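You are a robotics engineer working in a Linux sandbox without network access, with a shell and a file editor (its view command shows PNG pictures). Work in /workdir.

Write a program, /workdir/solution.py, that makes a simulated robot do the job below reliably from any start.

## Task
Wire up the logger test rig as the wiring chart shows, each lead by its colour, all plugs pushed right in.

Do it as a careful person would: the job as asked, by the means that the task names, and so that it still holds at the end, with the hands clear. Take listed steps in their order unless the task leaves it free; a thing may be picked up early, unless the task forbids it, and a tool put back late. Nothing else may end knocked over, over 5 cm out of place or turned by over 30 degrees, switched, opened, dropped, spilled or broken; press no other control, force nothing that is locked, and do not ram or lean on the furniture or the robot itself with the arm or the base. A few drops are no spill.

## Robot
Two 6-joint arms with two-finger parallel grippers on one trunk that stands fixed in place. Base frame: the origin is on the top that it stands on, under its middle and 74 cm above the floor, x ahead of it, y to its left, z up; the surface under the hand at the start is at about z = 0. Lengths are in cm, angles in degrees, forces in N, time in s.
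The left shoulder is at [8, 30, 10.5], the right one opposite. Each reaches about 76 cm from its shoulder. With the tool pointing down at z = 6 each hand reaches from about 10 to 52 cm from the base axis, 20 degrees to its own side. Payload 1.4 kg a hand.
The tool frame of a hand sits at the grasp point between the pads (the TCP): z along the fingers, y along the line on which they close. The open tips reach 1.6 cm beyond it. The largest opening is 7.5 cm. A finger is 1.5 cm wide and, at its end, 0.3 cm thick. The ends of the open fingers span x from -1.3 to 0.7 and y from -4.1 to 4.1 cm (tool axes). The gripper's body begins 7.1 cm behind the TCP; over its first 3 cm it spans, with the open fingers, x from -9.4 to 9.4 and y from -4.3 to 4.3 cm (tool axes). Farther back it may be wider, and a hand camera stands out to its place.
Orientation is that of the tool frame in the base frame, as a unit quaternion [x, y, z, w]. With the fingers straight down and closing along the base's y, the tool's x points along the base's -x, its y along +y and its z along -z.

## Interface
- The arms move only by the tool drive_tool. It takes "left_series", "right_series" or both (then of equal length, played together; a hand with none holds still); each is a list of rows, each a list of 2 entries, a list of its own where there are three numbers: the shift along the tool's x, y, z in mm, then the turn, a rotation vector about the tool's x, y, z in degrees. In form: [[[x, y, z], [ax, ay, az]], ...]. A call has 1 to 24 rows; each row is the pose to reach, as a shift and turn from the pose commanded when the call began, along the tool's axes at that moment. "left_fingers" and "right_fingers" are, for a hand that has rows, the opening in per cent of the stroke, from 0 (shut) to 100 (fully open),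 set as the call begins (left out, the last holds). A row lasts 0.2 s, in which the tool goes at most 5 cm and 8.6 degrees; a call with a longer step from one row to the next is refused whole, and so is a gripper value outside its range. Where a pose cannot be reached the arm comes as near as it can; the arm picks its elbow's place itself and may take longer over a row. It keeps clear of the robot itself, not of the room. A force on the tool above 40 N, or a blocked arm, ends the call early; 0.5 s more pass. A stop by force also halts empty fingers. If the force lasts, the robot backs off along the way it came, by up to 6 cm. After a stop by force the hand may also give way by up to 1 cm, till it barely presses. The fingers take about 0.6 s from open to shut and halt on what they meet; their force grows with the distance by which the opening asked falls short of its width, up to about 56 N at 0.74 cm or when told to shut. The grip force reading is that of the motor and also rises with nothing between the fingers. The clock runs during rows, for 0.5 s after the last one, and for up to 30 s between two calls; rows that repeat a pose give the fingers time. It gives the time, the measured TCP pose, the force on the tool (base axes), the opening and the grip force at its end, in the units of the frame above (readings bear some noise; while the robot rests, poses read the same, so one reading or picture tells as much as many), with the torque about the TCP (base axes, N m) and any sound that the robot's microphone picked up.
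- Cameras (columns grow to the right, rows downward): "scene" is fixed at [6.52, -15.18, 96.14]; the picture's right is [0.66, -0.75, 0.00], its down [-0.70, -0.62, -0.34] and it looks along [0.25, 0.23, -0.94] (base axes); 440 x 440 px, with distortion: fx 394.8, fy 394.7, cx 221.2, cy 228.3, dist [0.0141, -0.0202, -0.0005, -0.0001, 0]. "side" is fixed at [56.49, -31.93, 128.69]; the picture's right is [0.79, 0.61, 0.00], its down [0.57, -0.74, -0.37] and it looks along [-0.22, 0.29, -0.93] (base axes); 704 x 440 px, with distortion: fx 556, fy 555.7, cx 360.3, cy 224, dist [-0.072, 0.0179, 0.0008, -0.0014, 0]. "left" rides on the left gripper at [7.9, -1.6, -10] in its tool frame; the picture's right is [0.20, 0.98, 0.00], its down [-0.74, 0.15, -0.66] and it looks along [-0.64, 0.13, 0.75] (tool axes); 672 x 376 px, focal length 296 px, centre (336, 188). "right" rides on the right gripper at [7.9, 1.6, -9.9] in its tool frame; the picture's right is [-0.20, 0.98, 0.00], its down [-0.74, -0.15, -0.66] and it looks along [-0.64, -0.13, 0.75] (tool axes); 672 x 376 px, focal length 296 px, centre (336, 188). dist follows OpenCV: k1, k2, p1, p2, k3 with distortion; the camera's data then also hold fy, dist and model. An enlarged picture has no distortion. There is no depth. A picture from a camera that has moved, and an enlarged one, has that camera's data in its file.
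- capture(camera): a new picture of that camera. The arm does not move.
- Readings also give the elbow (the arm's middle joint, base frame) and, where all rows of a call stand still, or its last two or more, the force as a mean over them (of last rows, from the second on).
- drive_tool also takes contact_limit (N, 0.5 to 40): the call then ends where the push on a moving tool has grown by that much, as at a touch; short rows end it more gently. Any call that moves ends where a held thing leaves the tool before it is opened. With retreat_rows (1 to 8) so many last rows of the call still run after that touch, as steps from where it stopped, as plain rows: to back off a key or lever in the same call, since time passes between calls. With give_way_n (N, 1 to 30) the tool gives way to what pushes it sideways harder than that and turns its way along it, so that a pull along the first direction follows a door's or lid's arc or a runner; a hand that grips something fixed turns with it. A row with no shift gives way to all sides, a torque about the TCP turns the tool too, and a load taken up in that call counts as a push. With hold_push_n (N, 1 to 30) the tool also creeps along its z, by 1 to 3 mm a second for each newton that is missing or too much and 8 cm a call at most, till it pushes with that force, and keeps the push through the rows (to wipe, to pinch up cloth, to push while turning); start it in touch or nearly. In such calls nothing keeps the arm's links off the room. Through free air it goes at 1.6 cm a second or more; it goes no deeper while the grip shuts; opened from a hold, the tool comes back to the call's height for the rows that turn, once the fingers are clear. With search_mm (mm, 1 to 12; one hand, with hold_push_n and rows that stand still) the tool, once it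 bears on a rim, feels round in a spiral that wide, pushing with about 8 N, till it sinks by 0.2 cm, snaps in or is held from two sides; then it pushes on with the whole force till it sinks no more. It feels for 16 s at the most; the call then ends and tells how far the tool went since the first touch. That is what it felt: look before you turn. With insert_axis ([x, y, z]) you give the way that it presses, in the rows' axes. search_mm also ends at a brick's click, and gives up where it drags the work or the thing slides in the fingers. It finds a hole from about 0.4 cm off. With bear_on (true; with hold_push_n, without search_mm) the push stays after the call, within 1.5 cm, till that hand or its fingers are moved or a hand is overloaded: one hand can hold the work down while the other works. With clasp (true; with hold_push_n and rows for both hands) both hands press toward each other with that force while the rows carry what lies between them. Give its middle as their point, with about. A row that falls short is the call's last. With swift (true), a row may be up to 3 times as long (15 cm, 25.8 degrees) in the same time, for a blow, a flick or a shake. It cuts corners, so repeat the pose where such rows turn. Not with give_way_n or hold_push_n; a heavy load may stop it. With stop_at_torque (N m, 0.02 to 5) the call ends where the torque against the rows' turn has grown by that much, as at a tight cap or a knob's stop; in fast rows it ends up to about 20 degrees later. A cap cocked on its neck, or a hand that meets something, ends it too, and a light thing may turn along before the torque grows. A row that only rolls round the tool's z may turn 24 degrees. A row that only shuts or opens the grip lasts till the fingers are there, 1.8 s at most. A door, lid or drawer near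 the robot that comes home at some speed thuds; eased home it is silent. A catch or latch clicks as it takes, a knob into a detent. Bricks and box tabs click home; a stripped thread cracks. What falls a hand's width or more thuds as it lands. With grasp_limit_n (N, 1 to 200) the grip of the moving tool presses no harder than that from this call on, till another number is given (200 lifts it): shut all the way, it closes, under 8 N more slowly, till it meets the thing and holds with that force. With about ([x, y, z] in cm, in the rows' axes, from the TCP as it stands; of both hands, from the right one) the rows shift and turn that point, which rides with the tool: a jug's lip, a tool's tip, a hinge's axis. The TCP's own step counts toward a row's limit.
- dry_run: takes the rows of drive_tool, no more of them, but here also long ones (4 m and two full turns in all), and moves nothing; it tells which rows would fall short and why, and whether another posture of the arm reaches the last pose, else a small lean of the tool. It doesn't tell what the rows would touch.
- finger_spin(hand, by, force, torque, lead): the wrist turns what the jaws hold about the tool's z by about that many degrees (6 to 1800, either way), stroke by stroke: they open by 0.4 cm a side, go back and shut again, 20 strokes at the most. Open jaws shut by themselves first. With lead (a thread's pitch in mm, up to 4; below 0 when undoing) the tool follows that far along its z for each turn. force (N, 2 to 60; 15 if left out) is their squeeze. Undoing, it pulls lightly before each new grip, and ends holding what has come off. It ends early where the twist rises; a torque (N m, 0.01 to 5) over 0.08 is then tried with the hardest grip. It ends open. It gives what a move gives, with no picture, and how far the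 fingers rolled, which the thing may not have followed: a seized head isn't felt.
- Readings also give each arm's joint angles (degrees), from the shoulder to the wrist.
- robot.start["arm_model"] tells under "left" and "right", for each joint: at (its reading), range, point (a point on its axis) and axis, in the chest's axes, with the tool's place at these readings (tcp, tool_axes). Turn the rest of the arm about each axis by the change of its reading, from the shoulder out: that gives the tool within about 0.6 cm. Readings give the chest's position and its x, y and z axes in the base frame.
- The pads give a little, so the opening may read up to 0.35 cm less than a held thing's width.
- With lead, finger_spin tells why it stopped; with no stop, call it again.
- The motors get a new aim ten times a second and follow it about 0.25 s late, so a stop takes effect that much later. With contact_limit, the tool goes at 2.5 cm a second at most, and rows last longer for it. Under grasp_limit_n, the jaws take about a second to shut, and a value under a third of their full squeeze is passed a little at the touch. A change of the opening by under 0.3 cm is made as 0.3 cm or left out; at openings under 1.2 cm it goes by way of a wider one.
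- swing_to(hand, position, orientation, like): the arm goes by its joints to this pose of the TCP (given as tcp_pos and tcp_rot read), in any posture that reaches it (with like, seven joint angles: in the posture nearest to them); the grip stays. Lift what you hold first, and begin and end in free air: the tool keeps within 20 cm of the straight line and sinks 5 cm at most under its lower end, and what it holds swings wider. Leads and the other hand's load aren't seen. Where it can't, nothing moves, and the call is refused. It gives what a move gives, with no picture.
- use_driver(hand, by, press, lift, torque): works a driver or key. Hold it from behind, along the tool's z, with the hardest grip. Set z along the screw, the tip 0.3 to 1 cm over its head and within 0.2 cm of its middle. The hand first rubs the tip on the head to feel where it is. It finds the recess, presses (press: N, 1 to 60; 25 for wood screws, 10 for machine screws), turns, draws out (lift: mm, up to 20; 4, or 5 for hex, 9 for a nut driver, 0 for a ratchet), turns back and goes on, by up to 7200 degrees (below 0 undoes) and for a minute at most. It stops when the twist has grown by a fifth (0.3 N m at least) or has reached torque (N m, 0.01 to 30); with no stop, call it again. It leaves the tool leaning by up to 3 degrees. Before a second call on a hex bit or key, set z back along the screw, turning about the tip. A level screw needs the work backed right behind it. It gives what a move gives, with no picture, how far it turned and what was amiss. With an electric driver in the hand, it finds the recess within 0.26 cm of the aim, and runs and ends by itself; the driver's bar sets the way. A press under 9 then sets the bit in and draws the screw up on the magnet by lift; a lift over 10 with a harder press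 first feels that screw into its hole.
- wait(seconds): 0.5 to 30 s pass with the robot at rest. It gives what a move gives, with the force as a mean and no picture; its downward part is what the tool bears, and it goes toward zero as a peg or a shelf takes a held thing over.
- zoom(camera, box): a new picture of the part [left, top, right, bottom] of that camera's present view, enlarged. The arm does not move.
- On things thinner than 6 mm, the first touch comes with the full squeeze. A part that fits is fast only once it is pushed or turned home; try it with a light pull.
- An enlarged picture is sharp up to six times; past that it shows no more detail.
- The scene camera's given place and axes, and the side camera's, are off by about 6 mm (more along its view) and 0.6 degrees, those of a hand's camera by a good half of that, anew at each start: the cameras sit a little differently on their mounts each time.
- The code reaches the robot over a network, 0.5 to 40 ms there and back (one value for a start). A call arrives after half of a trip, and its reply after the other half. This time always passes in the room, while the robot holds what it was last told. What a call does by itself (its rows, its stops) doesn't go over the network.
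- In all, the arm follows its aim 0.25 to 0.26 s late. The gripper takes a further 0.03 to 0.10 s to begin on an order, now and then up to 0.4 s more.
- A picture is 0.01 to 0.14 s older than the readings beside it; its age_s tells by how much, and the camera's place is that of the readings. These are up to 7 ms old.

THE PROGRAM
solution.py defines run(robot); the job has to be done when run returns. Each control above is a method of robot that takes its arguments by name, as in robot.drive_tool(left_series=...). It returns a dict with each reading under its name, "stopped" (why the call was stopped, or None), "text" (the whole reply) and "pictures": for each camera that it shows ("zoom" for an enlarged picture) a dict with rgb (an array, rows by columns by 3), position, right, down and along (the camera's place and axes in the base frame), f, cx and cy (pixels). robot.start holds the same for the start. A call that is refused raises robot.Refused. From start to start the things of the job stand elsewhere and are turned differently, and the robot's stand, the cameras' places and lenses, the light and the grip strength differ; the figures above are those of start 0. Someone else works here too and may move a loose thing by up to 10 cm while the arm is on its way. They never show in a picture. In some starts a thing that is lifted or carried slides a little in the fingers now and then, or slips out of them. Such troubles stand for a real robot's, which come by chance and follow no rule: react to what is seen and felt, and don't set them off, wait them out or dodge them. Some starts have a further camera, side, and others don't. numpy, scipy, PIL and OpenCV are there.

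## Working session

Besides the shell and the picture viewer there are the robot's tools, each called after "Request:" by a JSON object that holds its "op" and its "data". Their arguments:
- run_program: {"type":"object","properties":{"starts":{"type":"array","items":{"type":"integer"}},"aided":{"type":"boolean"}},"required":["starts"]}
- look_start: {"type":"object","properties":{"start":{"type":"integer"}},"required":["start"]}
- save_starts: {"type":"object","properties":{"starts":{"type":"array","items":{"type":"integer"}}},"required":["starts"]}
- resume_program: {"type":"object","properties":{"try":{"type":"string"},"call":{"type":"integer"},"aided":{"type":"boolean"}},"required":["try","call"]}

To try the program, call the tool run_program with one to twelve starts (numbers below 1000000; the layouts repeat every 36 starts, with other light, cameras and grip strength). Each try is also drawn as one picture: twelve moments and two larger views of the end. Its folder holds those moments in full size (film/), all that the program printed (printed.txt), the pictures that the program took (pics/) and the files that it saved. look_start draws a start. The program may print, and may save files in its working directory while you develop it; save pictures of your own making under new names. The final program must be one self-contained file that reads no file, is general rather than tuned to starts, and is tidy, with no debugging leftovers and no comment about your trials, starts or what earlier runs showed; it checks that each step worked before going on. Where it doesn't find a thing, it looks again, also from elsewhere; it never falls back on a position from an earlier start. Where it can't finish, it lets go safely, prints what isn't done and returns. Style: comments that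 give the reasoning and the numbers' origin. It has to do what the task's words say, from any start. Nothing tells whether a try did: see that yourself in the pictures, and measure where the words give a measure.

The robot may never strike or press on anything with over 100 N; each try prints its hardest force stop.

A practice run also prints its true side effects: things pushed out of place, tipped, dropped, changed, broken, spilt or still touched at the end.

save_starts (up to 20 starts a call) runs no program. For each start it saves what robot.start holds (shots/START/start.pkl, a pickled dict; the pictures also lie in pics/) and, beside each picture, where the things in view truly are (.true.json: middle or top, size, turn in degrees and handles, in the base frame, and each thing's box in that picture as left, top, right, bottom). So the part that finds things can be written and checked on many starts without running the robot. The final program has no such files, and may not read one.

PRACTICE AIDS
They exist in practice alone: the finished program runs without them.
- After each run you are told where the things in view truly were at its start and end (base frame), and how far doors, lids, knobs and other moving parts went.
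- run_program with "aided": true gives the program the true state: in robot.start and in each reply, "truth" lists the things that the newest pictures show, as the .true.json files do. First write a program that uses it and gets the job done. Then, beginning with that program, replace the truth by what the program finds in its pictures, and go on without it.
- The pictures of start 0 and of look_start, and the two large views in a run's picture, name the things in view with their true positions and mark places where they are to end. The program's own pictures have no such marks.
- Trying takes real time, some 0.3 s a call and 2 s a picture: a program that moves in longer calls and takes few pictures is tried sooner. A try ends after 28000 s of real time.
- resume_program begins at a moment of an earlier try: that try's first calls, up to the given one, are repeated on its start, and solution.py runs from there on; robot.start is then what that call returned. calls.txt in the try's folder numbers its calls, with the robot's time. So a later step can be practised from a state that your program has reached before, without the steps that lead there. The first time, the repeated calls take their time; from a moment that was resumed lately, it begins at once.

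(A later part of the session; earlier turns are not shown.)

```bash
cd /workdir/dev; cat p5_grip.py p6_job.py
```

```text
# ---------------------------------------------------------------------------------------------
# Ways to hold a plug
# ---------------------------------------------------------------------------------------------

OPENING = 2.6       # leaves 0.6 beside the plug, and as much beside a neighbour that lies 3 cm off
HELD_WIDTH = 1.22   # what the fingers read with a plug's body between them
SEATED = 1.27       # depth of the pin's tip when the plug's body meets the socket


def mouth(socket):
    return np.array([0, SOCKETS[socket], SOCKET_Z])


def in_socket(socket, depth=SEATED):
    return pose(mouth(socket) + [depth - PIN_LENGTH, 0, 0])


def grip_pose(plug, tilt=35, back=1.75, turn=0, roll=0):
    """The tool's pose with the fingertips' low corner `back` behind the front of the plug's body.

    At a tilt of 35 degrees the fingers' front edges stand nearly upright, so they stay clear of the
    rig when the plug is home. The corner goes 0.5 below the plug's axis, 0.1 above the bench.
    """
    frame = pose(apply(plug, [-back, 0, 0]), rot([0, 0, heading(plug) + turn]) @ rot([roll, 0, 0]))
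    corner = apply(frame, [0, 0, BODY_FLAT * abs(np.sin(np.radians(roll))) - 0.5])
    axes = frame[:3, :3] @ tool_axes(0, tilt)
    return pose(corner - axes @ [FINGER_REAR, 0, FINGER[0, 0]], axes)


def drawn_back(tool, by):
    """The hand comes and goes along its fingers, which takes it under plugs that jut out above."""
    return tool @ pose([0, 0, -by])


def tool_for(held, plug, roll=0):
    """The tool's pose that lays a held plug along a pose's x axis; the hand is rolled by `roll`."""
    across = held[1, :3]
    return plug @ pose(rotation=rot([roll - np.degrees(np.arctan2(across[2], across[1])), 0, 0])) @ inv(held)


@functools.cache
def hand_points(opening):
    """Points on the fingers, on the gripper's body and on the camera, in the tool's frame."""
    depth, front, thickness = FINGER[::-1].T
    points = [[x, side * (opening / 2 + y), z] for z in np.linspace(depth[0], depth[-1], 20)
              for x in np.linspace(np.interp(z, depth, front), FINGER_REAR, 7)
              for y in (0, np.interp(z, depth, thickness)) for side in (1, -1)]
    points += itertools.product(np.linspace(-9.4, FINGER_REAR, 7), (-4.3, 0, 4.3), (-7.1, -10))
    points += itertools.product((6.5, 9.4), (-3.5, 3.5), (-9, -11))
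    return np.array(points)


def clearance(tools, opening, filled=()):
    """Least distance of the hand, in any of these poses, to the rig and to the plugs in it."""
    points = np.vstack([apply(tool, hand_points(opening)) for tool in tools])
    least = np.maximum(RIG_BOX[0] - points, points - RIG_BOX[1])[:, :3]
    least[:, 2] = points[:, 2] - RIG_BOX[1, 2]
    least = least.max(axis=1).min()
    for socket in filled:
        offsets = points - mouth(socket)
        offsets[:, 0] -= np.clip(offsets[:, 0], -BODY_LENGTH - CONE_LENGTH + BODY_FLAT, 0)
        least = min(least, np.linalg.norm(offsets, axis=1).min() - BODY_FLAT)
    return least


def grips(tilts, backs, turns, rolls):
    """All mixes of these values, those that stray least from the first of each coming first."""
    mixes = itertools.product(*(enumerate(values) for values in (tilts, backs, turns, rolls)))
    return [[value for _, value in mix] for mix in sorted(mixes, key=lambda mix: sum(rank for rank, _ in mix))]


# Grips with which a plug can go straight into its socket, and such as only serve to move it.
PLUGGING_GRIPS = grips((35, 42), (1.75, 2.05), (0, 15, -15), (0, 10, -10))
MOVING_GRIPS = grips((20, 35, 0), (1.9, 2.4, 3.2), (0, 20, -20, 180), (0, 12, -12))


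def socket_roll(arm, held, socket):
    """The least roll of the hand about the pin with which the arm reaches a socket; else None."""
    rolls = (roll for roll in (0, -12, 12, -24, 24)
             if all(arm.reaches(tool_for(held, in_socket(socket, depth), roll)) for depth in (2.5, -2)))
    return next(rolls, None)


# ---------------------------------------------------------------------------------------------
# The job
# ---------------------------------------------------------------------------------------------

SAFE_Z = 12.5       # with the tool this high, the fingers and a held plug pass over the rig
CARRY_Z = 7.5       # a plug carried this high passes over those in the sockets


class Job:
    def __init__(self, robot):
        self.robot = robot
        self.arms = [Arm(robot, name) for name in HANDS]
        self.arm = None         # the one at work; the other waits at the side
        self.held = None        # pose of the held plug in the tool's frame
        self.places = {}        # colour: its loose plugs, as last seen
        self.mistaken = []      # things that looked like plugs from afar only
        self.filled = set()     # sockets with a plug in them
        self.home = set()       # those whose plug was seen to be right in

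    # -- getting about

    def use(self, arm):
        if self.arm is not arm:
            self.park()
            self.arm = arm
        return arm

    def park(self):
        if self.arm:
            self.travel(self.arm.base @ pose([27, 36 * self.arm.side, 17], tool_axes(0, 10)))
        self.arm = None

    def travel(self, target, opening=None):
        """Takes the hand to a pose by way of a safe height."""
        tool = self.arm.tool
        ends = [shifted(T, [0, 0, SAFE_Z - T[2, 3]]) for T in (tool, target) if T[2, 3] < SAFE_Z]
        far = np.linalg.norm(tool[:2, 3] - target[:2, 3]) > 2
        self.arm.move(*ends[:2 * far], target, opening=opening)

    def nearer_arms(self, y):
        return sorted(self.arms, key=lambda arm: -arm.side * (y - arm.base[1, 3]))

    def overlook(self, x, y, height=16):
        """Brings the nearer hand's camera over the bench, the fingers wide open to clear its view."""
        for arm in self.nearer_arms(y):
            target = arm.leaning([min(x, -3.5), y, height])
            if target is not None:
                self.use(arm)
                self.travel(target, opening=None if self.held is not None else 7.5)
                return arm.look()
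        raise Trouble('no arm gets its camera there')

    # -- looking round

    def find_rig(self, arm, other):
        """Looks along the rig's front from high up, from several places if need be."""
        arm.errors[Arm.BASE] = other.errors[Arm.BASE]
        arm.move(shifted(arm.tool, [-4, 0, 3]))
        middle = 3 * bool(other.calibration.sightings)
        for x, y, z in ((-16, 7, 20), (-18, 0, 18), (-20, 14, 18), (-13, 3, 21), (-24, 7, 18)):
            target = arm.leaning([x, middle + y * arm.side, z], tilt=25)
            if target is not None:
                arm.swing(target)
                view = arm.look()
                if arm.calibration.sightings:
                    return view
        raise Trouble('the rig was not found')

    def survey(self):
        """Each arm learns its errors from views of the rig, and sees the leads on its half meanwhile."""
        sightings = {colour: [] for colour in CHART}
        for arm, other in (self.arms, self.arms[::-1]):
            views = [self.find_rig(self.use(arm), other)]
            # Near and far, turned and upright: that tells the joints' offsets from the camera's.
            for x, y, z, yaw, tilt in ((-10, 10, 8, -20, 35), (-9, 16, 8, 25, 35), (-14, 8, 16, 0, 4),
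                                       (-24, 8, 16, 0, 8), (-24, 28, 16, 0, 8), (-14, 28, 16, 0, 4)):
                target = arm.leaning([x, 3 + y * arm.side, z], yaw * arm.side, tilt)
                if target is not None:
                    arm.move(target)
                    views.append(arm.look(1.5))
            for view in views:
                view.T = arm.camera_of(view)
            arm.wood = np.median([wood for wood in map(wood_colour, views) if wood is not None], axis=0)
            for view in views[-4:]:
                for score, colour, plug in spot_plugs(view, list(CHART)):
                    sightings[colour].append((score + 0.5 * surroundings(view, plug), plug))
        self.places = {colour: distinct(seen)[:2] for colour, seen in sightings.items()}

    def order(self):
        """A wired lead arches over the bench between its sockets: as few loose plugs as can be lie there."""
        def covered(first, later):
            right, left = sorted(SOCKETS[socket] for socket in CHART[first])
            return sum(right - 1 < plug[1, 3] < left + 1 for plug in self.places[later])
        counts = {pair: covered(*pair) for pair in itertools.permutations(CHART, 2)}
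        return min(itertools.permutations(CHART), key=lambda order: sum(map(counts.get, itertools.combinations(order, 2))))

    def find(self, colour):
        """A lead's loose plugs: looks where they were last seen, then farther and farther from there."""
        wanted = len(set(CHART[colour]) - self.filled)
        last = np.mean([middle_of(plug) for plug in self.places[colour]]
                       or [mouth(socket) - [9, 0, 0] for socket in CHART[colour]], axis=0)
        others = sorted(itertools.product((-4, -14, -24), (-26, -10, 6, 22, 38)),
                        key=lambda place: np.hypot(place[0] + 6 - last[0], place[1] - last[1]))
        sightings = []
        for count, (x, y) in enumerate([(last[0] - 6, last[1])] + others):
            views = [self.overlook(x, y), self.arm.zoom(np.array([x + 6, y, 0]), 34)]
            sightings += [(merit, plug) for view in views for merit, plug in lying_plugs(view, colour)
                          if all(apart(plug, other) > 1.1 for other in self.mistaken)]
            found = distinct(sightings)[:wanted]
            # A plug that hides will come out when the other end of its lead is lifted.
            if len(found) == wanted or (found and count >= 2):
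                self.places[colour] = found
                return found
        raise Trouble(f'no loose {colour} plug was seen')

    # -- picking up and putting down

    def plan(self, plug, socket, arms):
        """The arm and the tool's pose for gripping a lying plug, and whether that serves to plug it in."""
        for plugging, choices in ((True, PLUGGING_GRIPS), (False, MOVING_GRIPS)):
            for tilt, back, turn, roll in choices:
                tool = grip_pose(plug, tilt, back, turn, roll)
                way = [drawn_back(tool, by) for by in range(7)]
                if clearance(way, OPENING, self.filled) < 0.2:
                    continue
                held = inv(grip_pose(pose(), tilt, back))
                for arm in arms:
                    if arm.reaches(tool) and arm.reaches(way[-1]) and (
                            not plugging or socket_roll(arm, held, socket) is not None):
                        note('plan', arm.name, tilt, back, turn, roll, plugging)
                        return arm, tool, plugging
        raise Trouble('the plug lies where no hand gets at it')

    def pick(self, colour, plug, socket):
        """Lifts a plug off the bench; tells whether the grip serves to plug it in."""
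        arms = self.nearer_arms((plug[1, 3] + SOCKETS[socket]) / 2)
        arm, tool, _ = self.plan(plug, socket, arms)
        self.use(arm)
        self.travel(drawn_back(tool, 6.5), opening=OPENING)
        arm.look()
        view = arm.zoom(middle_of(plug), 11)
        near = [(merit, other) for merit, other in lying_plugs(view, colour) if apart(other, plug) < 1.5]
        if not near:
            self.mistaken.append(plug)
            raise Trouble(f'the {colour} plug was not where it had been seen')
        plug = distinct(near)[0]
        _, tool, plugging = self.plan(plug, socket, [arm])
        gaps = free_sides(view, plug)
        note('hover', plug[:3, 3], heading(plug), gaps, view=view, plug=plug)
        left, right = np.clip(gaps - 0.6, 0.85, OPENING / 2)
        tool = tool @ pose([0, (left - right) / 2, 0])
        arm.move(drawn_back(tool, 6), drawn_back(tool, 2), step=1.5, opening=left + right)
        arm.settle(drawn_back(tool, 2), 0.2)
        arm.move(tool, step=0.5)
        arm.settle(tool, 0.2)
        arm.fingers(0)
        # Closing has pushed the plug to the middle and turned it in line with the pads.
        along = np.cross(arm.tool[:3, 1], plug[:3, 2])
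        along *= np.sign(along @ plug[:3, 0]) / np.linalg.norm(along)
        turned = pose(middle_of(plug), rot(np.degrees(np.cross(plug[:3, 0], along))) @ plug[:3, :3])
        self.held = inv(arm.tool) @ turned @ pose([BODY_LENGTH / 2, 0, 0])
        self.held[1, 3] = 0
        if plugging and abs(arm.opening - HELD_WIDTH) > 0.1 or arm.opening < 0.4:
            raise Trouble(f'the fingers closed to {arm.opening} cm, not on the plug alone')
        arm.move(drawn_back(tool, 4), step=1.0)
        return plugging

    def check_grip(self):
        """Measures how the plug sits between the fingers, in which it may slide."""
        arm = self.arm
        if abs(arm.opening - HELD_WIDTH) > 0.15:
            raise Trouble('the plug has slipped out')
        view = arm.zoom(middle_of(arm.tool @ self.held), 5.5)
        tool = view.T @ inv(arm.camera_on_tool)
        plug, edges = fit_plug(view, tool @ self.held, [0.3, 0.1, 0.2, 20, 5, 1.5])
        note('grip', round(edges, 2), difference(plug, tool @ self.held), view=view, plug=plug)
        if edges < 0.6:
            raise Trouble('the plug is not seen clearly in the fingers')
        self.held = inv(tool) @ plug

    def carry(self, target):
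        """Takes the held plug to a pose of the tool: up, back from the rig, along it and down."""
        ends = []
        for T in (self.arm.tool, target):
            front = apply(T, hand_points(HELD_WIDTH))
            front = max(front[front[:, 2] < T[2, 3] + 4, 0].max(), (T @ self.held)[0, 3] + PIN_LENGTH)
            ends.append(shifted(T, [min(-1.5 - front, 0), 0, CARRY_Z - (T @ self.held)[2, 3]]))
        self.arm.move(*ends, target, step=1.5)

    def let_go(self):
        self.arm.fingers(OPENING - 0.3)
        self.held = None
        self.arm.move(drawn_back(self.arm.tool, 5), step=1.0)

    def lay_down(self, colour, socket):
        """Lays the held plug on bare bench, pointing at the rig, where it can be gripped well."""
        arm = self.arm
        now = middle_of(arm.tool @ self.held)
        places = sorted(itertools.product((-8, -11, -14), np.arange(-22, 31, 2.0)),
                        key=lambda place: np.hypot(*(place - (2 * now[:2] + mouth(socket)[:2]) / 3)))
        for place in places:
            plug = lying(place, 0)
            tool = tool_for(self.held, plug)
            takers = [other for other in self.arms if other.reaches(grip_pose(plug))
                      and socket_roll(other, inv(grip_pose(pose())), socket) is not None]
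            if takers and arm.reaches(tool):
                break
        note('lay', place)
        self.carry(shifted(tool, [0, 0, 2]))
        arm.move(shifted(tool, [0, 0, 0.05]), step=0.5)
        self.let_go()
        self.places[colour] = [plug]

    # -- plugging in

    def tip(self, socket):
        """Where the held plug's pin ends, counted from the middle of a socket's mouth."""
        return apply(self.arm.tool @ self.held, [PIN_LENGTH, 0, 0]) - mouth(socket)

    def lead_pin(self, socket, roll, rows):
        """Leads the pin's tip through rows of (depth, left, up, push)."""
        poses = [tool_for(self.held, shifted(in_socket(socket, depth), [0, left, up]), roll) for depth, left, up, _ in rows]
        self.arm.follow(poses, [row[3] for row in rows], mouth(socket))
        return self.tip(socket)

    def enter(self, socket, roll):
        """Gets the pin into the hole, which takes it from 0.2 cm off at most.

        Straight at it first, then feeling round in a spiral, then about points round the aim.
        """
        arm = self.arm
        straight = [(-0.3, 0, 0, 0), (-0.1, 0, 0, 1), (0.1, 0, 0, 2)]
        spiral = [(min(0.15 * k - 0.3, 0.15), 0.025 * k * np.cos(k), 0.025 * k * np.sin(k), min(0.5 * k, 1.5))
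                  for k in range(22)]
        aims = [(0, 0)] * 3 + [(0, 0.25), (0, -0.25), (0.25, 0), (-0.25, 0)]
        for count, (left, up) in enumerate(aims):
            arm.look(0.6)
            self.check_grip()
            arm.settle(tool_for(self.held, shifted(in_socket(socket, -0.55), [0, left, up]), roll))
            rows = np.array((spiral if count > 1 else straight) + [(0.3, 0, 0, 3)] * 2) + [0, left, up, 0]
            depth, left, up = self.lead_pin(socket, roll, rows)
            note('tap', np.array([depth, left, up]))
            # On the rim the tip stays at -0.1; in the hole it runs freely to 0.3, and 7 N take it to 0.7.
            if depth > 0.05:
                depth, left, up = self.lead_pin(socket, roll, [(0.5, left, up, 5), (0.7, left, up, 7), (0.7, left, up, 7)])
                note('in', np.array([depth, left, up]))
                if depth > 0.35:
                    return
            self.lead_pin(socket, roll, [(0, left, up, 0), (-0.4, left, up, -1), (-0.8, 0, 0, -1), (-1.2, 0, 0, 0)])
        raise Trouble(f'the pin did not find {socket}')

    def push_home(self, socket, roll):
        """Pushes harder step by step till the plug snaps in, once more to be sure, and eases off."""
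        _, left, up = self.tip(socket)
        left, up = np.clip([left, up], -0.15, 0.15)
        snapped = False
        for push in (10, 13, 15, 17, 19):
            depth = min(self.tip(socket)[0] + 0.3, SEATED)
            tip = self.lead_pin(socket, roll, [(depth, left, up, push - 1.5)] + [(depth, left, up, push)] * 2)
            note('push', push, tip, self.arm.heard, self.arm.reply[self.arm.name + '_force'][0])
            if snapped:
                break
            snapped = 'snap' in self.arm.heard
        depth = min(self.tip(socket)[0], SEATED)
        self.lead_pin(socket, roll, [(depth, left, up, push * share) for share in (0.7, 0.4, 0.1, 0)])

    def insert(self, socket):
        arm = self.arm
        self.check_grip()
        roll = socket_roll(arm, self.held, socket)
        if roll is None:
            raise Trouble('the plug sits askew in the fingers')
        note('room', clearance([tool_for(self.held, in_socket(socket), roll)], HELD_WIDTH), roll)
        self.carry(tool_for(self.held, in_socket(socket, -1.6), roll))
        self.enter(socket, roll)
        self.filled.add(socket)
        self.push_home(socket, roll)
        self.let_go()

    def inspect(self, colour, socket):
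        """Looks down on a socket: is this colour's plug in it, and is it right in?"""
        self.overlook(-3.5, SOCKETS[socket], SAFE_Z)
        view = self.arm.zoom(middle_of(in_socket(socket)), 9)
        fits = [fit_plug(view, in_socket(socket, SEATED - out), [0.25, 0.04, 0.04, 20, 1.5, 1.5]) for out in (0, 0.35, 0.7, 1.05)]
        plug, edges = max(fits, key=lambda fit: fit[1])
        share = view.shares[colour][outline(view, plug_shapes(plug)[:1])].mean()
        depth = plug[0, 3] + PIN_LENGTH
        note('inspect', socket, round(depth, 2), round(edges, 2), round(share, 2), np.array([f[1] for f in fits]), view=view, plug=plug)
        self.filled.discard(socket)
        self.home.discard(socket)
        if edges > 0.6 and share > 0.5:
            self.filled.add(socket)
            if depth > SEATED - 0.15:
                self.home.add(socket)

    def push_again(self, socket):
        """Takes a plug that sits in its socket farther back, and pushes it home."""
        held = inv(grip_pose(pose(), back=2.0))
        for arm in self.nearer_arms(SOCKETS[socket]):
            roll = socket_roll(arm, held, socket)
            if roll is not None:
                break
        tool = tool_for(held, in_socket(socket, 1.0), roll)
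        self.use(arm)
        self.travel(drawn_back(tool, 4), opening=OPENING - 0.3)
        arm.move(tool, step=1.0)
        arm.settle(tool)
        arm.fingers(0)
        self.held = held
        self.check_grip()
        self.push_home(socket, roll)
        self.let_go()

    def step(self, colour):
        """Does the next thing that a lead needs."""
        loose = [socket for socket in CHART[colour] if socket in self.filled - self.home]
        if loose:
            self.socket = loose[0]
            self.push_again(self.socket)
        else:
            plugs = sorted(self.find(colour), key=lambda plug: plug[1, 3])
            sockets = sorted(set(CHART[colour]) - self.filled, key=SOCKETS.get)
            # Left plug to left socket keeps the lead untwisted; the shorter trip drags it less.
            pairs = zip(plugs, sockets) if len(plugs) == len(sockets) else itertools.product(plugs, sockets)
            plug, self.socket = min(pairs, key=lambda pair: abs(pair[0][1, 3] - SOCKETS[pair[1]]))
            self.places[colour] = [other for other in plugs if other is not plug] or plugs
            if not self.pick(colour, plug, self.socket):
                return self.lay_down(colour, self.socket)
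            self.insert(self.socket)
        self.inspect(colour, self.socket)

    def recover(self, colour):
        """Gets the hand free after a step that failed."""
        if self.held is None:
            return
        arm = self.arm
        if arm.opening > 0.4 and self.socket not in self.filled and (arm.tool @ self.held)[2, 3] > 1.5:
            self.lay_down(colour, self.socket)
        else:
            self.let_go()

    def wire(self, colour, tries):
        for _ in range(tries):
            if set(CHART[colour]) <= self.home:
                return
            try:
                self.step(colour)
            except (Trouble, self.robot.Refused) as trouble:
                print(f'{colour} lead: {trouble}')
                note('TROUBLE', trouble)
                self.recover(colour)

    def run(self):
        self.survey()
        order = self.order()
        note('order', order)
        for _ in range(3):
            for colour in order:
                self.wire(colour, 6)
            for socket, colour in sorted(((s, c) for c in CHART for s in CHART[c]), key=lambda pair: SOCKETS[pair[0]]):
                self.inspect(colour, socket)
            if len(self.home) == len(SOCKETS):
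                break
        self.park()


def run(robot):
    job = Job(robot)
    job.run()
    missing = [f'{colour} plug in {socket}' for colour in CHART for socket in CHART[colour] if socket not in job.home]
    print('Not done: ' + ', '.join(missing) if missing else 'All 14 plugs are right in.')
```

```bash
cd /workdir/dev; cat rec.py L.py lg.py mk.sh; ls ../runs | tail -20; ls ../runs/015_start0 ../runs/015_start17; ls ../shots | head -50
```

```text
# ---- development only: records every call
np.set_printoptions(precision=2,suppress=True,linewidth=170)
_NOTES=[]; _LINES=[]
def note(*a,view=None,plug=None):
    n=len(_REC.log); _LINES.append('%d '%n+' '.join('%.2f'%x if isinstance(x,float) else str(x) for x in a))
    if view is not None: _NOTES.append((n,a[0],view.T,plug))
class _Rec:
    def __init__(s, robot):
        s._r, s.start, s.Refused, s.log, s.views = robot, robot.start, robot.Refused, [], []
    def __getattr__(s, name):
        def call(**kw):
            try:
                r = getattr(s._r, name)(**kw)
            except s.Refused as e:
                s.log.append((name, kw, 'refused: %s' % e)); raise
            q=dict(r); q['pictures']={c:dict(p,rgb=cv2.imencode('.png',np.ascontiguousarray(p['rgb']))[1]) for c,p in r.get('pictures',{}).items()}
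            s.log.append((name, kw, q))
            return r
        return call
_run = run
_VS={}; _vinit=View.__init__
def _v(self,picture,arm):
    _vinit(self,picture,arm); _VS[len(_REC.log)]=dict(T=self.T,hand=arm.name,wood=arm.wood,errors=arm.errors,lash=arm.lash,joints=arm.joints,opening=arm.opening)
View.__init__=_v
def run(robot):
    import pickle, traceback
    rec = _Rec(robot)
    globals()['_REC'] = rec
    try:
        _run(rec)
    except Exception:
        print(traceback.format_exc()[-900:])
    finally:
        pickle.dump(dict(start=robot.start, log=rec.log, notes=_NOTES, views=_VS), open('log.pkl', 'wb'))
        open('notes.txt','w').write('\n'.join(_LINES)+'\n')
# dev: loads a run; R.view(n) gives the View of call n
import pickle,sys,time,types,glob
exec(''.join(open(f).read() for f in('p1_base.py','p2_arm.py','p3_rig.py','p4_see.py','p5_grip.py')))
np.set_printoptions(precision=2,suppress=True,linewidth=170)
from mont import mont
class Run:
    def __init__(s,name):
        s.dir=sorted(glob.glob(f'../runs/{name}'))[-1]; s.D=pickle.load(open(s.dir+'/log.pkl','rb')); s.rb=types.SimpleNamespace(start=s.D['start']); s.notes=s.D['notes']; s.calls=sorted(k for k in s.D['views'] if k)
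    def view(s,n):
        d=s.D['views'][n]; a=Arm(s.rb,d['hand']); a.errors,a.lash,a.joints,a.opening,a.wood=d['errors'],d['lash'],d['joints'],d['opening'],d['wood']
        p=list(s.D['log'][n-1][2]['pictures'].values())[0]; return View(dict(p,rgb=cv2.imdecode(p['rgb'],1)),a)
    def picture(s,n,dots=True):
        v=s.view(n); im=v.rgb[...,::-1].copy()
        for m,tag,T,p in s.notes:
            if m==n and p is not None and dots:
                for u in v.project(apply(p,plug_edges(apply(inv(p),T[:3,3]))[0]),T): cv2.circle(im,(int(u[0]*16),int(u[1]*16)),22,(255,0,255),-1,cv2.LINE_AA,4)
        return im
BGR=dict(red=(0,0,255),black=(0,0,0),blue=(255,0,0),yellow=(0,255,255),green=(0,200,0),orange=(0,128,255),white=(255,255,255),wood=(110,130,140))
def paint(v):
    im=sum(v.shares[c][...,None]*np.array(b) for c,b in BGR.items()); im[v.blind]=im[v.blind]*.5+(100,0,100); return np.clip(im,0,255).astype(np.uint8)
if __name__=='__main__':
    R=Run(sys.argv[1]); a=sys.argv[4]
    if ':' in a: lo,hi=map(int,a.split(':')); N=[n for n in R.calls if lo<=n<=hi]
    elif a[0].isalpha(): N=[n for n,t,_,_ in R.notes if t==a]
    else: N=[min(R.calls,key=lambda c:abs(c-int(x))) for x in a.split(',')]
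    if len(sys.argv)>5: N=N[slice(*[int(x) if x else None for x in sys.argv[5].split(':')])]
    mont([R.picture(n) for n in N],int(sys.argv[2]),'v/a.png',float(sys.argv[3]),N)
import pickle,sys,re
D=pickle.load(open(f'../runs/{sys.argv[1]}/log.pkl','rb')); lo,hi=(int(v) for v in sys.argv[2:4])
for i,(n,kw,r) in enumerate(D['log'],1):
    if not lo<=i<=hi: continue
    if not isinstance(r,dict): print(i,n,r); continue
    h='right' if 'right_series' in kw or kw.get('hand')=='right' or kw.get('camera')=='right' else 'left'
    rest=[l for l in r['text'].split('\n') if not re.match(r'(left|right)_|chest|time_s|(left|right) joints allow',l)]
    if n in('zoom','capture'): print(i,n,kw); continue
    print(i,n,h,len(kw.get(h+'_series',[])),{k:v for k,v in kw.items() if 'series' not in k and n!='swing_to'},r.get('time_s'),r.get(h+'_tcp_pos'),'w',r.get(h+'_width'),'F',r.get(h+'_mean force',r.get(h+'_force')),r.get(h+'_joint angles') if len(sys.argv)>4 else '',r['stopped'] or '',rest or '')
#!/bin/bash
cd /workdir/dev; ./build.sh p1_base.py p2_arm.py p3_rig.py p4_see.py p5_grip.py p6_job.py rec.py; python3 -m pyflakes ../solution.py 2>/dev/null; python3 -c "import ast;ast.parse(open('/workdir/solution.py').read())"
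007_start2
008_start0
009_start0
009_start7
010_start7
011_start13
011_start17
011_start20
011_start26
011_start29
011_start33
011_start34
011_start4
011_start7
012_start0
013_start0
013_start4
014_start0
015_start0
015_start17
../runs/015_start0:
calls.txt
film
film.png
log.pkl
notes.txt
pics
printed.txt
solution.py

../runs/015_start17:
calls.txt
film
film.png
log.pkl
notes.txt
pics
printed.txt
solution.py
0
1
10
11
12
13
14
15
16
17
18
19
2
20
21
22
23
24
25
26
27
28
29
3
30
31
32
33
34
35
4
5
6
7
8
9
```

View /workdir/start0/pics/000_side.png

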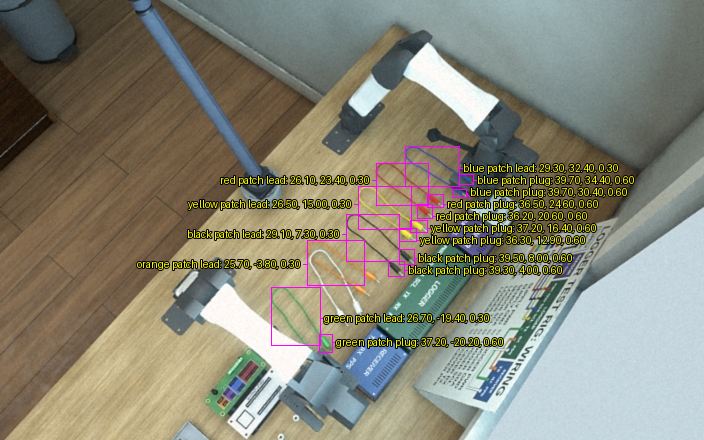

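View /workdir/runs/015_start17/film.png

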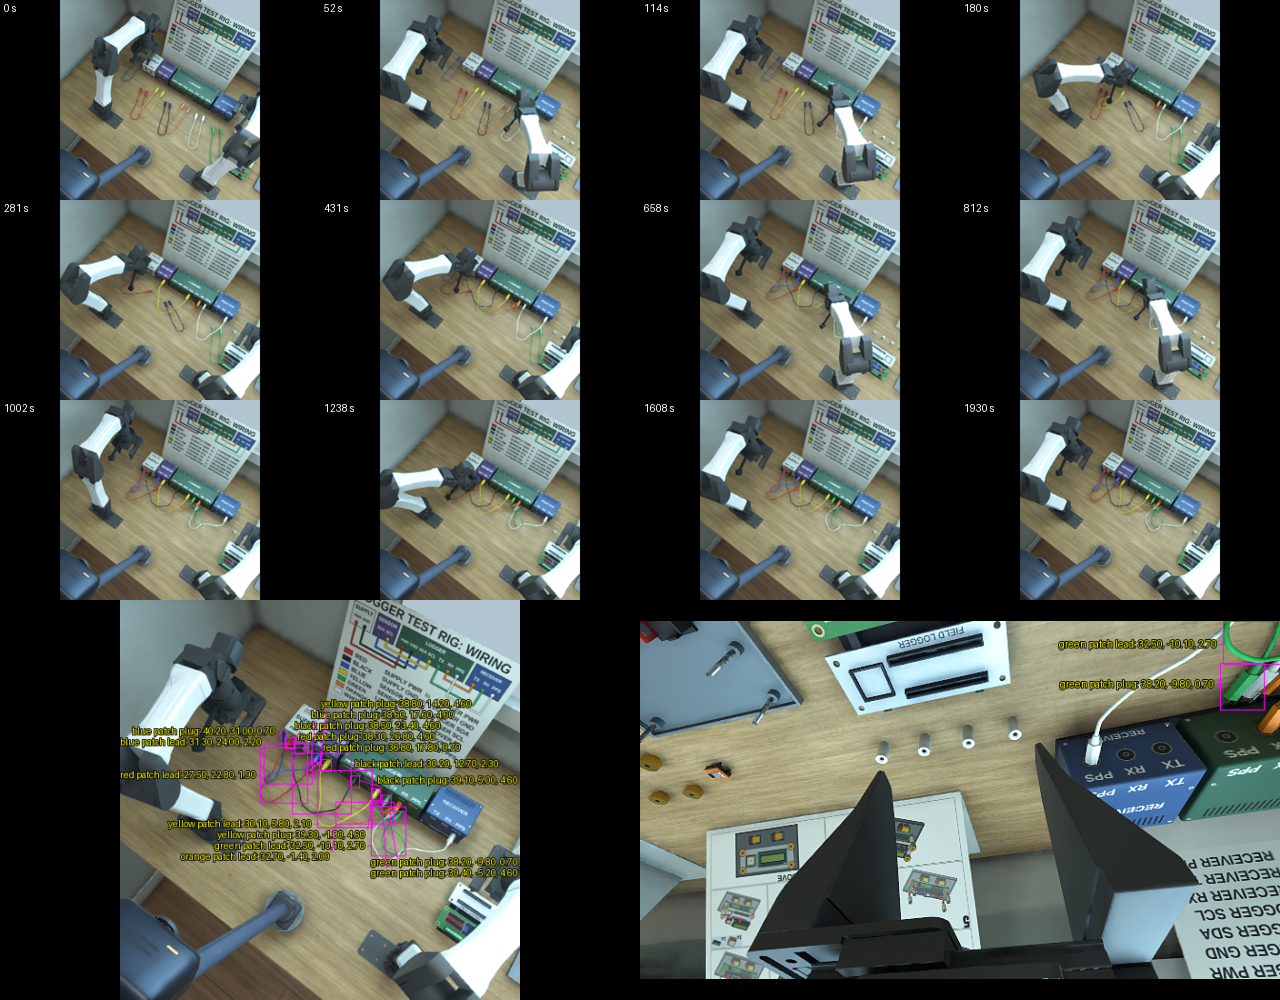

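```bash
cd /workdir/dev; cut -c1-150 ../runs/015_start17/notes.txt | head -150
```

```text
31 order ('white', 'orange', 'yellow', 'red', 'black', 'blue', 'green')
34 plan right 35 1.75 0 0 True
37 plan right 35 1.75 0 0 True
37 hover [-5.74 -8.82  0.65] 15.03 [2.45 2.45]
42 grip 0.86 [-0.   -0.16 -0.01 -0.54  0.05 -0.68]
42 room 0.22 0
45 grip 0.91 [-0.02  0.   -0.   -0.51  0.07 -0.1 ]
49 tap [ 0.29 -0.04  0.09]
50 in [ 0.84 -0.11  0.15]
51 push 10 [ 1.01 -0.14  0.17]  -12.60
52 push 13 [ 1.52 -0.15  0.24] snap -14.60
53 push 15 [ 1.55 -0.18  0.28]  -13.60
59 inspect LOGGER PPS 1.25 0.97 0.97 [0.97 0.97 0.64 0.54]
62 plan right 35 1.75 0 0 True
65 plan right 35 1.75 0 0 True
65 hover [ -4.73 -12.71   0.63] 13.60 [2.45 2.45]
70 grip 0.95 [-0.05 -0.11  0.04 -0.69  0.07 -0.36]
70 room 0.23 0
73 grip 0.97 [-0.03  0.   -0.01 -0.03  0.08  0.02]
75 tap [ 0.29 -0.02  0.12]
76 in [ 0.8  -0.07  0.18]
77 push 10 [ 1.   -0.1   0.23]  -13.20
78 push 13 [ 1.52 -0.28  0.28] snap -15.30
79 push 15 [ 1.56 -0.26  0.32]  -17.00
85 inspect RECEIVER PPS 1.29 0.96 0.96 [0.96 0.96 0.62 0.63]
88 plan right 35 1.75 0 0 True
91 plan right 35 1.75 0 0 True
91 hover [-5.06 -0.07  0.63] -4.57 [2.45 2.45]
98 grip 0.98 [-0.18 -0.01  0.16  0.54 -1.54  0.95]
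98 room 0.10 0
101 grip 0.95 [ 0.   -0.03 -0.1  -0.03  1.98 -0.88]
104 tap [ 0.25 -0.05  0.12]
105 in [ 0.81 -0.09  0.16]
106 push 10 [ 0.98 -0.13  0.22]  -11.10
107 push 13 [ 1.1  -0.18  0.25]  -15.80
108 push 15 [ 1.53 -0.17  0.25] snap -17.10
109 push 17 [ 1.59 -0.24  0.3 ]  -14.80
115 inspect LOGGER RX 1.24 0.94 1.0 [0.93 0.94 0.57 0.64]
118 plan right 35 1.75 0 -10 True
121 plan right 35 1.75 0 -10 True
121 hover [-2.96 -3.88  0.64] 33.02 [0.95 2.45]
130 TROUBLE the fingers closed to 0.0 cm, not on the plug alone
135 TROUBLE the plug lies where no hand gets at it
138 TROUBLE the plug lies where no hand gets at it
141 TROUBLE the plug lies where no hand gets at it
144 TROUBLE the plug lies where no hand gets at it
148 plan left 35 1.75 0 0 True
151 plan left 35 1.75 0 0 True
151 hover [-4.66 17.3   0.64] -2.15 [2.45 2.45]
156 grip 0.97 [-0.02  0.13 -0.02 -0.25  0.31  0.82]
156 room 0.21 0
159 grip 0.99 [-0.01 -0.01 -0.   -0.08  0.03 -0.14]
162 tap [0.32 0.08 0.06]
163 in [0.92 0.13 0.13]
164 push 10 [1.09 0.16 0.17]  -12.60
165 push 13 [1.58 0.16 0.21] snap -14.50
166 push 15 [1.66 0.25 0.27]  -12.70
172 inspect SENSOR SCL 1.24 0.97 1.0 [0.97 0.97 0.63 0.6 ]
175 plan left 35 1.75 0 0 True
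178 plan left 35 1.75 0 0 True
178 hover [-4.74 13.29  0.64] -1.23 [2.45 2.45]
183 grip 0.97 [-0.04  0.13 -0.05  0.05  0.53  1.03]
183 room 0.23 0
186 grip 0.96 [ 0.05 -0.02 -0.   -0.02 -0.08 -0.21]
188 tap [0.3  0.04 0.1 ]
189 in [0.87 0.12 0.15]
190 push 10 [1.11 0.25 0.17]  -12.30
191 push 13 [1.25 0.29 0.2 ]  -13.50
192 push 15 [1.69 0.29 0.27] snap -15.30
193 push 17 [1.71 0.3  0.29]  -15.90
200 inspect LOGGER SCL 1.29 0.94 0.96 [0.93 0.94 0.67 0.59]
204 plan left 35 1.75 0 0 True
207 plan left 35 1.75 0 0 True
207 hover [-10.    25.21   0.63] 16.94 [2.45 2.45]
212 grip 1.00 [-0.04  0.08  0.01  0.78  0.89 -0.2 ]
212 room 0.33 0
215 grip 1.00 [-0.02 -0.01  0.01 -0.34  0.06  0.01]
218 tap [0.37 0.02 0.11]
219 in [0.91 0.04 0.17]
220 push 10 [1.12 0.05 0.21]  -12.90
221 push 13 [1.6  0.15 0.29] snap -15.70
222 TROUBLE stopped in row 3 (left hand): the arm was blocked; the commanded pose is now the measured one
232 grip 0.97 [-0.24  0.09 -0.28  0.89  0.81 -0.03]
233 push 10 [1.55 0.13 0.21]  -12.30
234 TROUBLE stopped in row 3 (left hand): the arm was blocked; the commanded pose is now the measured one
244 grip 0.98 [ 0.15  0.06  0.07  1.85 -0.16 -0.73]
245 push 10 [1.52 0.2  0.24]  -12.10
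246 push 13 [1.6  0.13 0.28]  -15.10
247 push 15 [1.65 0.05 0.31]  -17.30
248 TROUBLE stopped in row 3 (left hand): the arm was blocked; the commanded pose is now the measured one
258 grip 0.97 [-0.11  0.07 -0.04  1.69  0.19 -0.71]
259 push 10 [1.53 0.2  0.22]  -12.90
260 push 13 [1.63 0.16 0.28]  -14.60
261 push 15 [1.67 0.16 0.32]  -16.50
262 TROUBLE stopped in row 3 (left hand): the arm was blocked; the commanded pose is now the measured one
272 grip 0.93 [-0.3  -0.01  0.13  0.7  -3.54 -1.65]
273 push 10 [1.44 0.   0.49]  -13.10
274 push 13 [ 1.51 -0.01  0.53]  -17.30
275 push 15 [ 1.56 -0.    0.56]  -17.60
276 push 17 [ 1.6  -0.01  0.56]  -19.40
277 TROUBLE stopped in row 3 (left hand): the arm was blocked; the commanded pose is now the measured one
287 grip 0.98 [ 0.09  0.07  0.02  2.98 -0.04 -0.6 ]
288 push 10 [1.54 0.15 0.23]  -11.40
289 push 13 [1.62 0.07 0.3 ]  -15.70
290 push 15 [1.67 0.05 0.33]  -15.80
291 TROUBLE stopped in row 3 (left hand): the arm was blocked; the commanded pose is now the measured one
296 plan right 35 1.75 0 0 True
300 plan right 35 1.75 0 0 True
300 hover [-7.69  7.94  0.61] 63.90 [2.05 0.95]
309 grip 0.92 [ 0.09  0.11  0.02 -0.52 -1.36  0.28]
309 room 0.42 0
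312 grip 0.98 [-0.06  0.02  0.02 -0.31 -0.03  0.26]
315 tap [ 0.28 -0.03  0.07]
316 in [ 0.88 -0.12  0.1 ]
317 push 10 [ 1.12 -0.19  0.13]  -13.30
318 push 13 [ 1.25 -0.23  0.15]  -15.90
319 push 15 [ 1.68 -0.27  0.19] snap -15.70
320 push 17 [ 1.71 -0.27  0.23]  -17.50
327 inspect LOGGER GND 1.41 0.86 0.98 [0.86 0.84 0.64 0.77]
330 plan left 35 1.75 0 0 True
333 plan left 35 1.75 0 0 True
333 hover [-7.21 12.88  0.6 ] 37.20 [2.45 2.45]
345 grip 1.00 [-0.1   0.04  0.1   1.91  0.82 -0.06]
345 room 0.14 0
348 grip 0.99 [-0.01  0.01  0.01 -0.03 -0.03  0.33]
353 tap [0.43 0.03 0.1 ]
354 in [0.91 0.07 0.19]
355 push 10 [1.14 0.08 0.23]  -14.00
356 push 13 [1.64 0.08 0.29] snap -13.80
357 TROUBLE stopped in row 3 (left hand): the arm was blocked; the commanded pose is now the measured one
367 grip 0.90 [-0.15  0.03  0.11  1.76 -3.2  -0.52]
368 push 10 [ 1.42 -0.05  0.44]  -12.70
369 push 13 [ 1.5  -0.04  0.48]  -15.60
370 push 15 [ 1.55 -0.04  0.52]  -17.30
371 TROUBLE stopped in row 3 (left hand): the arm was blocked; the commanded pose is now the measured one
381 grip 0.90 [-0.04  0.02  0.17  2.66 -3.58 -1.11]
382 push 10 [1.43 0.05 0.45]  -12.30
383 push 13 [1.53 0.18 0.5 ]  -12.90
384 push 15 [1.56 0.17 0.5 ]  -15.30
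385 push 17 [1.6  0.16 0.52]  -17.90
386 TROUBLE stopped in row 3 (left hand): the arm was blocked; the commanded pose is now the measured one
396 grip 0.93 [-0.01 -0.    0.23  1.74 -3.64 -1.78]
397 push 10 [1.41 0.01 0.43]  -13.90
398 push 13 [ 1.5  -0.02  0.5 ]  -15.30
399 push 15 [ 1.55 -0.    0.54]  -17.40
400 TROUBLE stopped in row 3 (left hand): the arm was blocked; the commanded pose is now the measured one
409 grip 0.90 [ 0.04  0.05  0.28  0.71 -3.7  -0.51]
410 push 10 [1.42 0.03 0.47]  -14.60
411 push 13 [1.49 0.04 0.52]  -16.20
412 push 15 [1.54 0.06 0.54]  -15.00
```

```bash
cd /workdir/dev; for r in 015_start0 015_start17; do echo == $r; grep -E "order|hover|inspect" ../runs/$r/notes.txt | cut -c1-70 | head -48; done; grep -c . ../runs/015_start0/calls.txt; tail -2 ../runs/015_start0/calls.txt | cut -c1-200
```

```text
== 015_start0
31 order ('yellow', 'red', 'black', 'blue', 'white', 'orange', 'green'
38 hover [-6.76 14.4   0.63] 3.86 [2.45 2.45]
76 inspect SENSOR SCL 1.28 0.95 1.0 [0.95 0.95 0.55 0.6 ]
82 hover [-5.85  8.89  0.61] -31.48 [2.45 2.45]
113 inspect LOGGER SCL 1.31 0.98 0.89 [0.98 0.98 0.98 0.55]
119 hover [-7.72 22.44  0.63] -3.41 [2.45 2.45]
196 hover [-4.4   5.75  0.62] -7.21 [2.45 2.45]
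220 inspect LOGGER GND 1.46 0.49 0.58 [0.49 0.39 0.41 0.43]
253 hover [-4.49  1.51  0.6 ] -14.99 [0.95 2.45]
282 inspect LOGGER GND 0.91 0.50 0.4 [0.41 0.41 0.5  0.45]
333 hover [-1.36  4.6   0.68] -3.92 [0.95 2.45]
364 inspect LOGGER GND 1.33 0.63 0.62 [0.63 0.46 0.48 0.49]
373 hover [-1.73  6.43  0.61] -15.92 [0.95 2.3 ]
384 hover [-4.75 32.09  0.63] 0.47 [2.45 0.95]
410 inspect SENSOR SDA 0.57 0.62 0.04 [0.47 0.53 0.62 0.57]
416 hover [-4.79 29.44  0.65] 43.97 [2.45 2.45]
443 inspect SENSOR SDA 0.21 0.54 0.53 [0.48 0.48 0.52 0.54]
510 hover [ -5.47 -11.94   0.61] -25.92 [2.45 2.45]
534 inspect LOGGER PPS 1.69 0.62 0.03 [0.62 0.55 0.42 0.59]
546 hover [ -4.03 -17.19   0.64] -12.57 [2.45 2.45]
597 hover [-7.69 -3.39  0.61] 2.91 [2.45 2.45]
630 inspect LOGGER RX 1.00 0.68 0.01 [0.61 0.68 0.59 0.58]
636 hover [-2.16 -6.97  0.59] -11.49 [2.45 0.95]
669 inspect LOGGER RX 0.89 0.63 0.01 [0.49 0.63 0.56 0.48]
675 hover [-2.73 -6.7   0.57] -12.01 [2.45 1.7 ]
708 inspect LOGGER RX 0.59 0.60 0.01 [0.59 0.59 0.6  0.57]
726 hover [-4.58 -8.65  0.61] 10.48 [2.45 0.95]
768 hover [-4.03 -4.94  0.55] 18.65 [2.45 0.95]
801 inspect LOGGER RX 0.84 0.65 0.02 [0.56 0.65 0.57 0.5 ]
807 hover [ -6.71 -26.79   0.7 ] -13.33 [2.45 2.45]
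860 hover [ -8.24 -22.34   0.59] 166.27 [2.45 2.45]
== 015_start17
31 order ('white', 'orange', 'yellow', 'red', 'black', 'blue', 'green'
37 hover [-5.74 -8.82  0.65] 15.03 [2.45 2.45]
59 inspect LOGGER PPS 1.25 0.97 0.97 [0.97 0.97 0.64 0.54]
65 hover [ -4.73 -12.71   0.63] 13.60 [2.45 2.45]
85 inspect RECEIVER PPS 1.29 0.96 0.96 [0.96 0.96 0.62 0.63]
91 hover [-5.06 -0.07  0.63] -4.57 [2.45 2.45]
115 inspect LOGGER RX 1.24 0.94 1.0 [0.93 0.94 0.57 0.64]
121 hover [-2.96 -3.88  0.64] 33.02 [0.95 2.45]
151 hover [-4.66 17.3   0.64] -2.15 [2.45 2.45]
172 inspect SENSOR SCL 1.24 0.97 1.0 [0.97 0.97 0.63 0.6 ]
178 hover [-4.74 13.29  0.64] -1.23 [2.45 2.45]
200 inspect LOGGER SCL 1.29 0.94 0.96 [0.93 0.94 0.67 0.59]
207 hover [-10.    25.21   0.63] 16.94 [2.45 2.45]
300 hover [-7.69  7.94  0.61] 63.90 [2.05 0.95]
327 inspect LOGGER GND 1.41 0.86 0.98 [0.86 0.84 0.64 0.77]
333 hover [-7.21 12.88  0.6 ] 37.20 [2.45 2.45]
422 hover [ 6.94 38.38  0.65] -2.29 [2.45 2.45]
462 inspect SENSOR SDA 1.29 0.97 1.0 [0.97 0.97 0.64 0.72]
481 hover [ -5.99 -23.71   0.61] 23.48 [2.45 2.45]
522 inspect RECEIVER RX 1.28 0.96 1.0 [0.96 0.95 0.64 0.55]
528 hover [ -2.89 -19.12   0.63] -15.05 [2.45 2.45]
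595 hover [ -2.8  -12.76   0.65] -3.07 [2.45 2.45]
615 hover [-7.92 -5.63  0.64] 38.11 [2.45 1.5 ]
648 inspect LOGGER TX 1.29 0.96 1.0 [0.96 0.96 0.66 0.66]
651 inspect RECEIVER PPS 1.25 0.94 0.97 [0.94 0.94 0.62 0.53]
654 inspect RECEIVER RX 1.50 0.58 0.0 [0.58 0.56 0.44 0.44]
657 inspect RECEIVER TX 1.46 0.57 0.0 [0.57 0.52 0.43 0.51]
660 inspect LOGGER PPS 1.45 0.53 0.03 [0.51 0.53 0.41 0.47]
663 inspect LOGGER RX 1.18 0.95 1.0 [0.95 0.95 0.77 0.73]
666 inspect LOGGER TX 1.29 0.97 1.0 [0.97 0.97 0.61 0.66]
669 inspect LOGGER SCL 1.30 0.95 0.99 [0.94 0.94 0.95 0.61]
673 inspect LOGGER SDA 1.08 0.74 0.0 [0.73 0.74 0.66 0.6 ]
676 inspect LOGGER GND 1.34 0.84 0.98 [0.79 0.84 0.66 0.67]
679 inspect LOGGER PWR 1.56 0.68 0.0 [0.68 0.67 0.6  0.59]
682 inspect SENSOR SCL 1.30 0.98 1.0 [0.98 0.98 0.71 0.69]
685 inspect SENSOR SDA 1.27 0.96 1.0 [0.95 0.96 0.64 0.69]
688 inspect SUPPLY GND 1.28 0.95 0.98 [0.95 0.95 0.78 0.69]
691 inspect SUPPLY PWR 1.17 0.95 1.0 [0.95 0.95 0.73 0.68]
945 hover [-4.86 17.16  0.61] -30.46 [0.95 2.45]
964 hover [-4.67 16.95  0.64] -30.67 [2.1  2.45]
983 hover [-4.64 16.95  0.65] -30.92 [2.45 2.45]
1002 hover [-4.64 17.02  0.66] -30.87 [2.45 2.45]
1021 hover [-4.63 17.03  0.66] -31.31 [2.45 2.45]
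1040 hover [-4.61 17.15  0.64] -31.11 [2.45 2.45]
1078 hover [-1.47 -8.13  0.65] 1.83 [0.95 2.45]
1112 inspect RECEIVER PPS 1.26 0.97 0.96 [0.97 0.97 0.61 0.51]
1115 inspect RECEIVER RX 1.03 0.54 0.0 [0.49 0.54 0.49 0.47]
1118 inspect RECEIVER TX 1.50 0.53 0.01 [0.53 0.53 0.46 0.46]
874
873 934.9 s drive_tool
874 940.5 s drive_tool
```

```bash
cd /workdir/dev; cat mont.py | head -40; python3 - <<'E'
import json,glob
for s in range(36):
    T={}
    for f in glob.glob(f'../shots/{s}/pics/*.true.json'):
        d=json.load(open(f))
        if s==0 and 'scene' in f: print(str(d)[:500])
        break
E
```

```text
import sys, cv2, numpy as np
def mont(files, cols, out, scale=1.0, labels=None):
    ims=[cv2.imread(f) if isinstance(f,str) else f for f in files]
    ims=[cv2.resize(i,None,fx=scale,fy=scale,interpolation=cv2.INTER_AREA if scale<1 else cv2.INTER_CUBIC) for i in ims]
    h=max(i.shape[0] for i in ims); w=max(i.shape[1] for i in ims)
    rows=(len(ims)+cols-1)//cols
    M=np.zeros((rows*h,cols*w,3),np.uint8)
    for k,i in enumerate(ims):
        r,c=divmod(k,cols)
        M[r*h:r*h+i.shape[0],c*w:c*w+i.shape[1]]=i
        if labels: cv2.putText(M,str(labels[k]),(c*w+4,r*h+18),0,0.6,(255,0,255),2)
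    cv2.imwrite(out,M)
def plot(series,lim=None,size=230,title=''):
    im=np.full((size,size,3),255,np.uint8); A=np.concatenate([np.c_[x,y] for x,y in series])
    x0,x1,y0,y1=lim or (A[:,0].min(),A[:,0].max()+1e-9,A[:,1].min(),A[:,1].max()+1e-9)
    f=lambda x,y:(int(8+(x-x0)/(x1-x0)*(size-16)),int(size-8-(y-y0)/(y1-y0)*(size-16)))
    cv2.line(im,f(x0,0),f(x1,0),(180,180,180)); cv2.line(im,f(0,y0),f(0,y1),(180,180,180)); cv2.rectangle(im,(0,0),(size-1,size-1),(0,0,0))
    for (x,y),c in zip(series,[(0,0,255),(255,0,0),(0,150,0),(0,0,0),(200,0,200),(0,160,200),(128,128,128)]):
        for a,b in zip(x,y): cv2.circle(im,f(a,b),2,c,-1)
    cv2.putText(im,'%s x%.2g..%.2g y%.2g..%.2g'%(title,x0,x1,y0,y1),(3,12),0,.36,(0,0,0)); return im
if __name__=='__main__':
    mont(sys.argv[4:],int(sys.argv[1]),sys.argv[2],float(sys.argv[3]))
```

```bash
cd /workdir/dev; python3 L.py 015_start17 3 0.7 85,88,113,117,170,202,294,325,329,420,460,478
```

```text
(no output)
```

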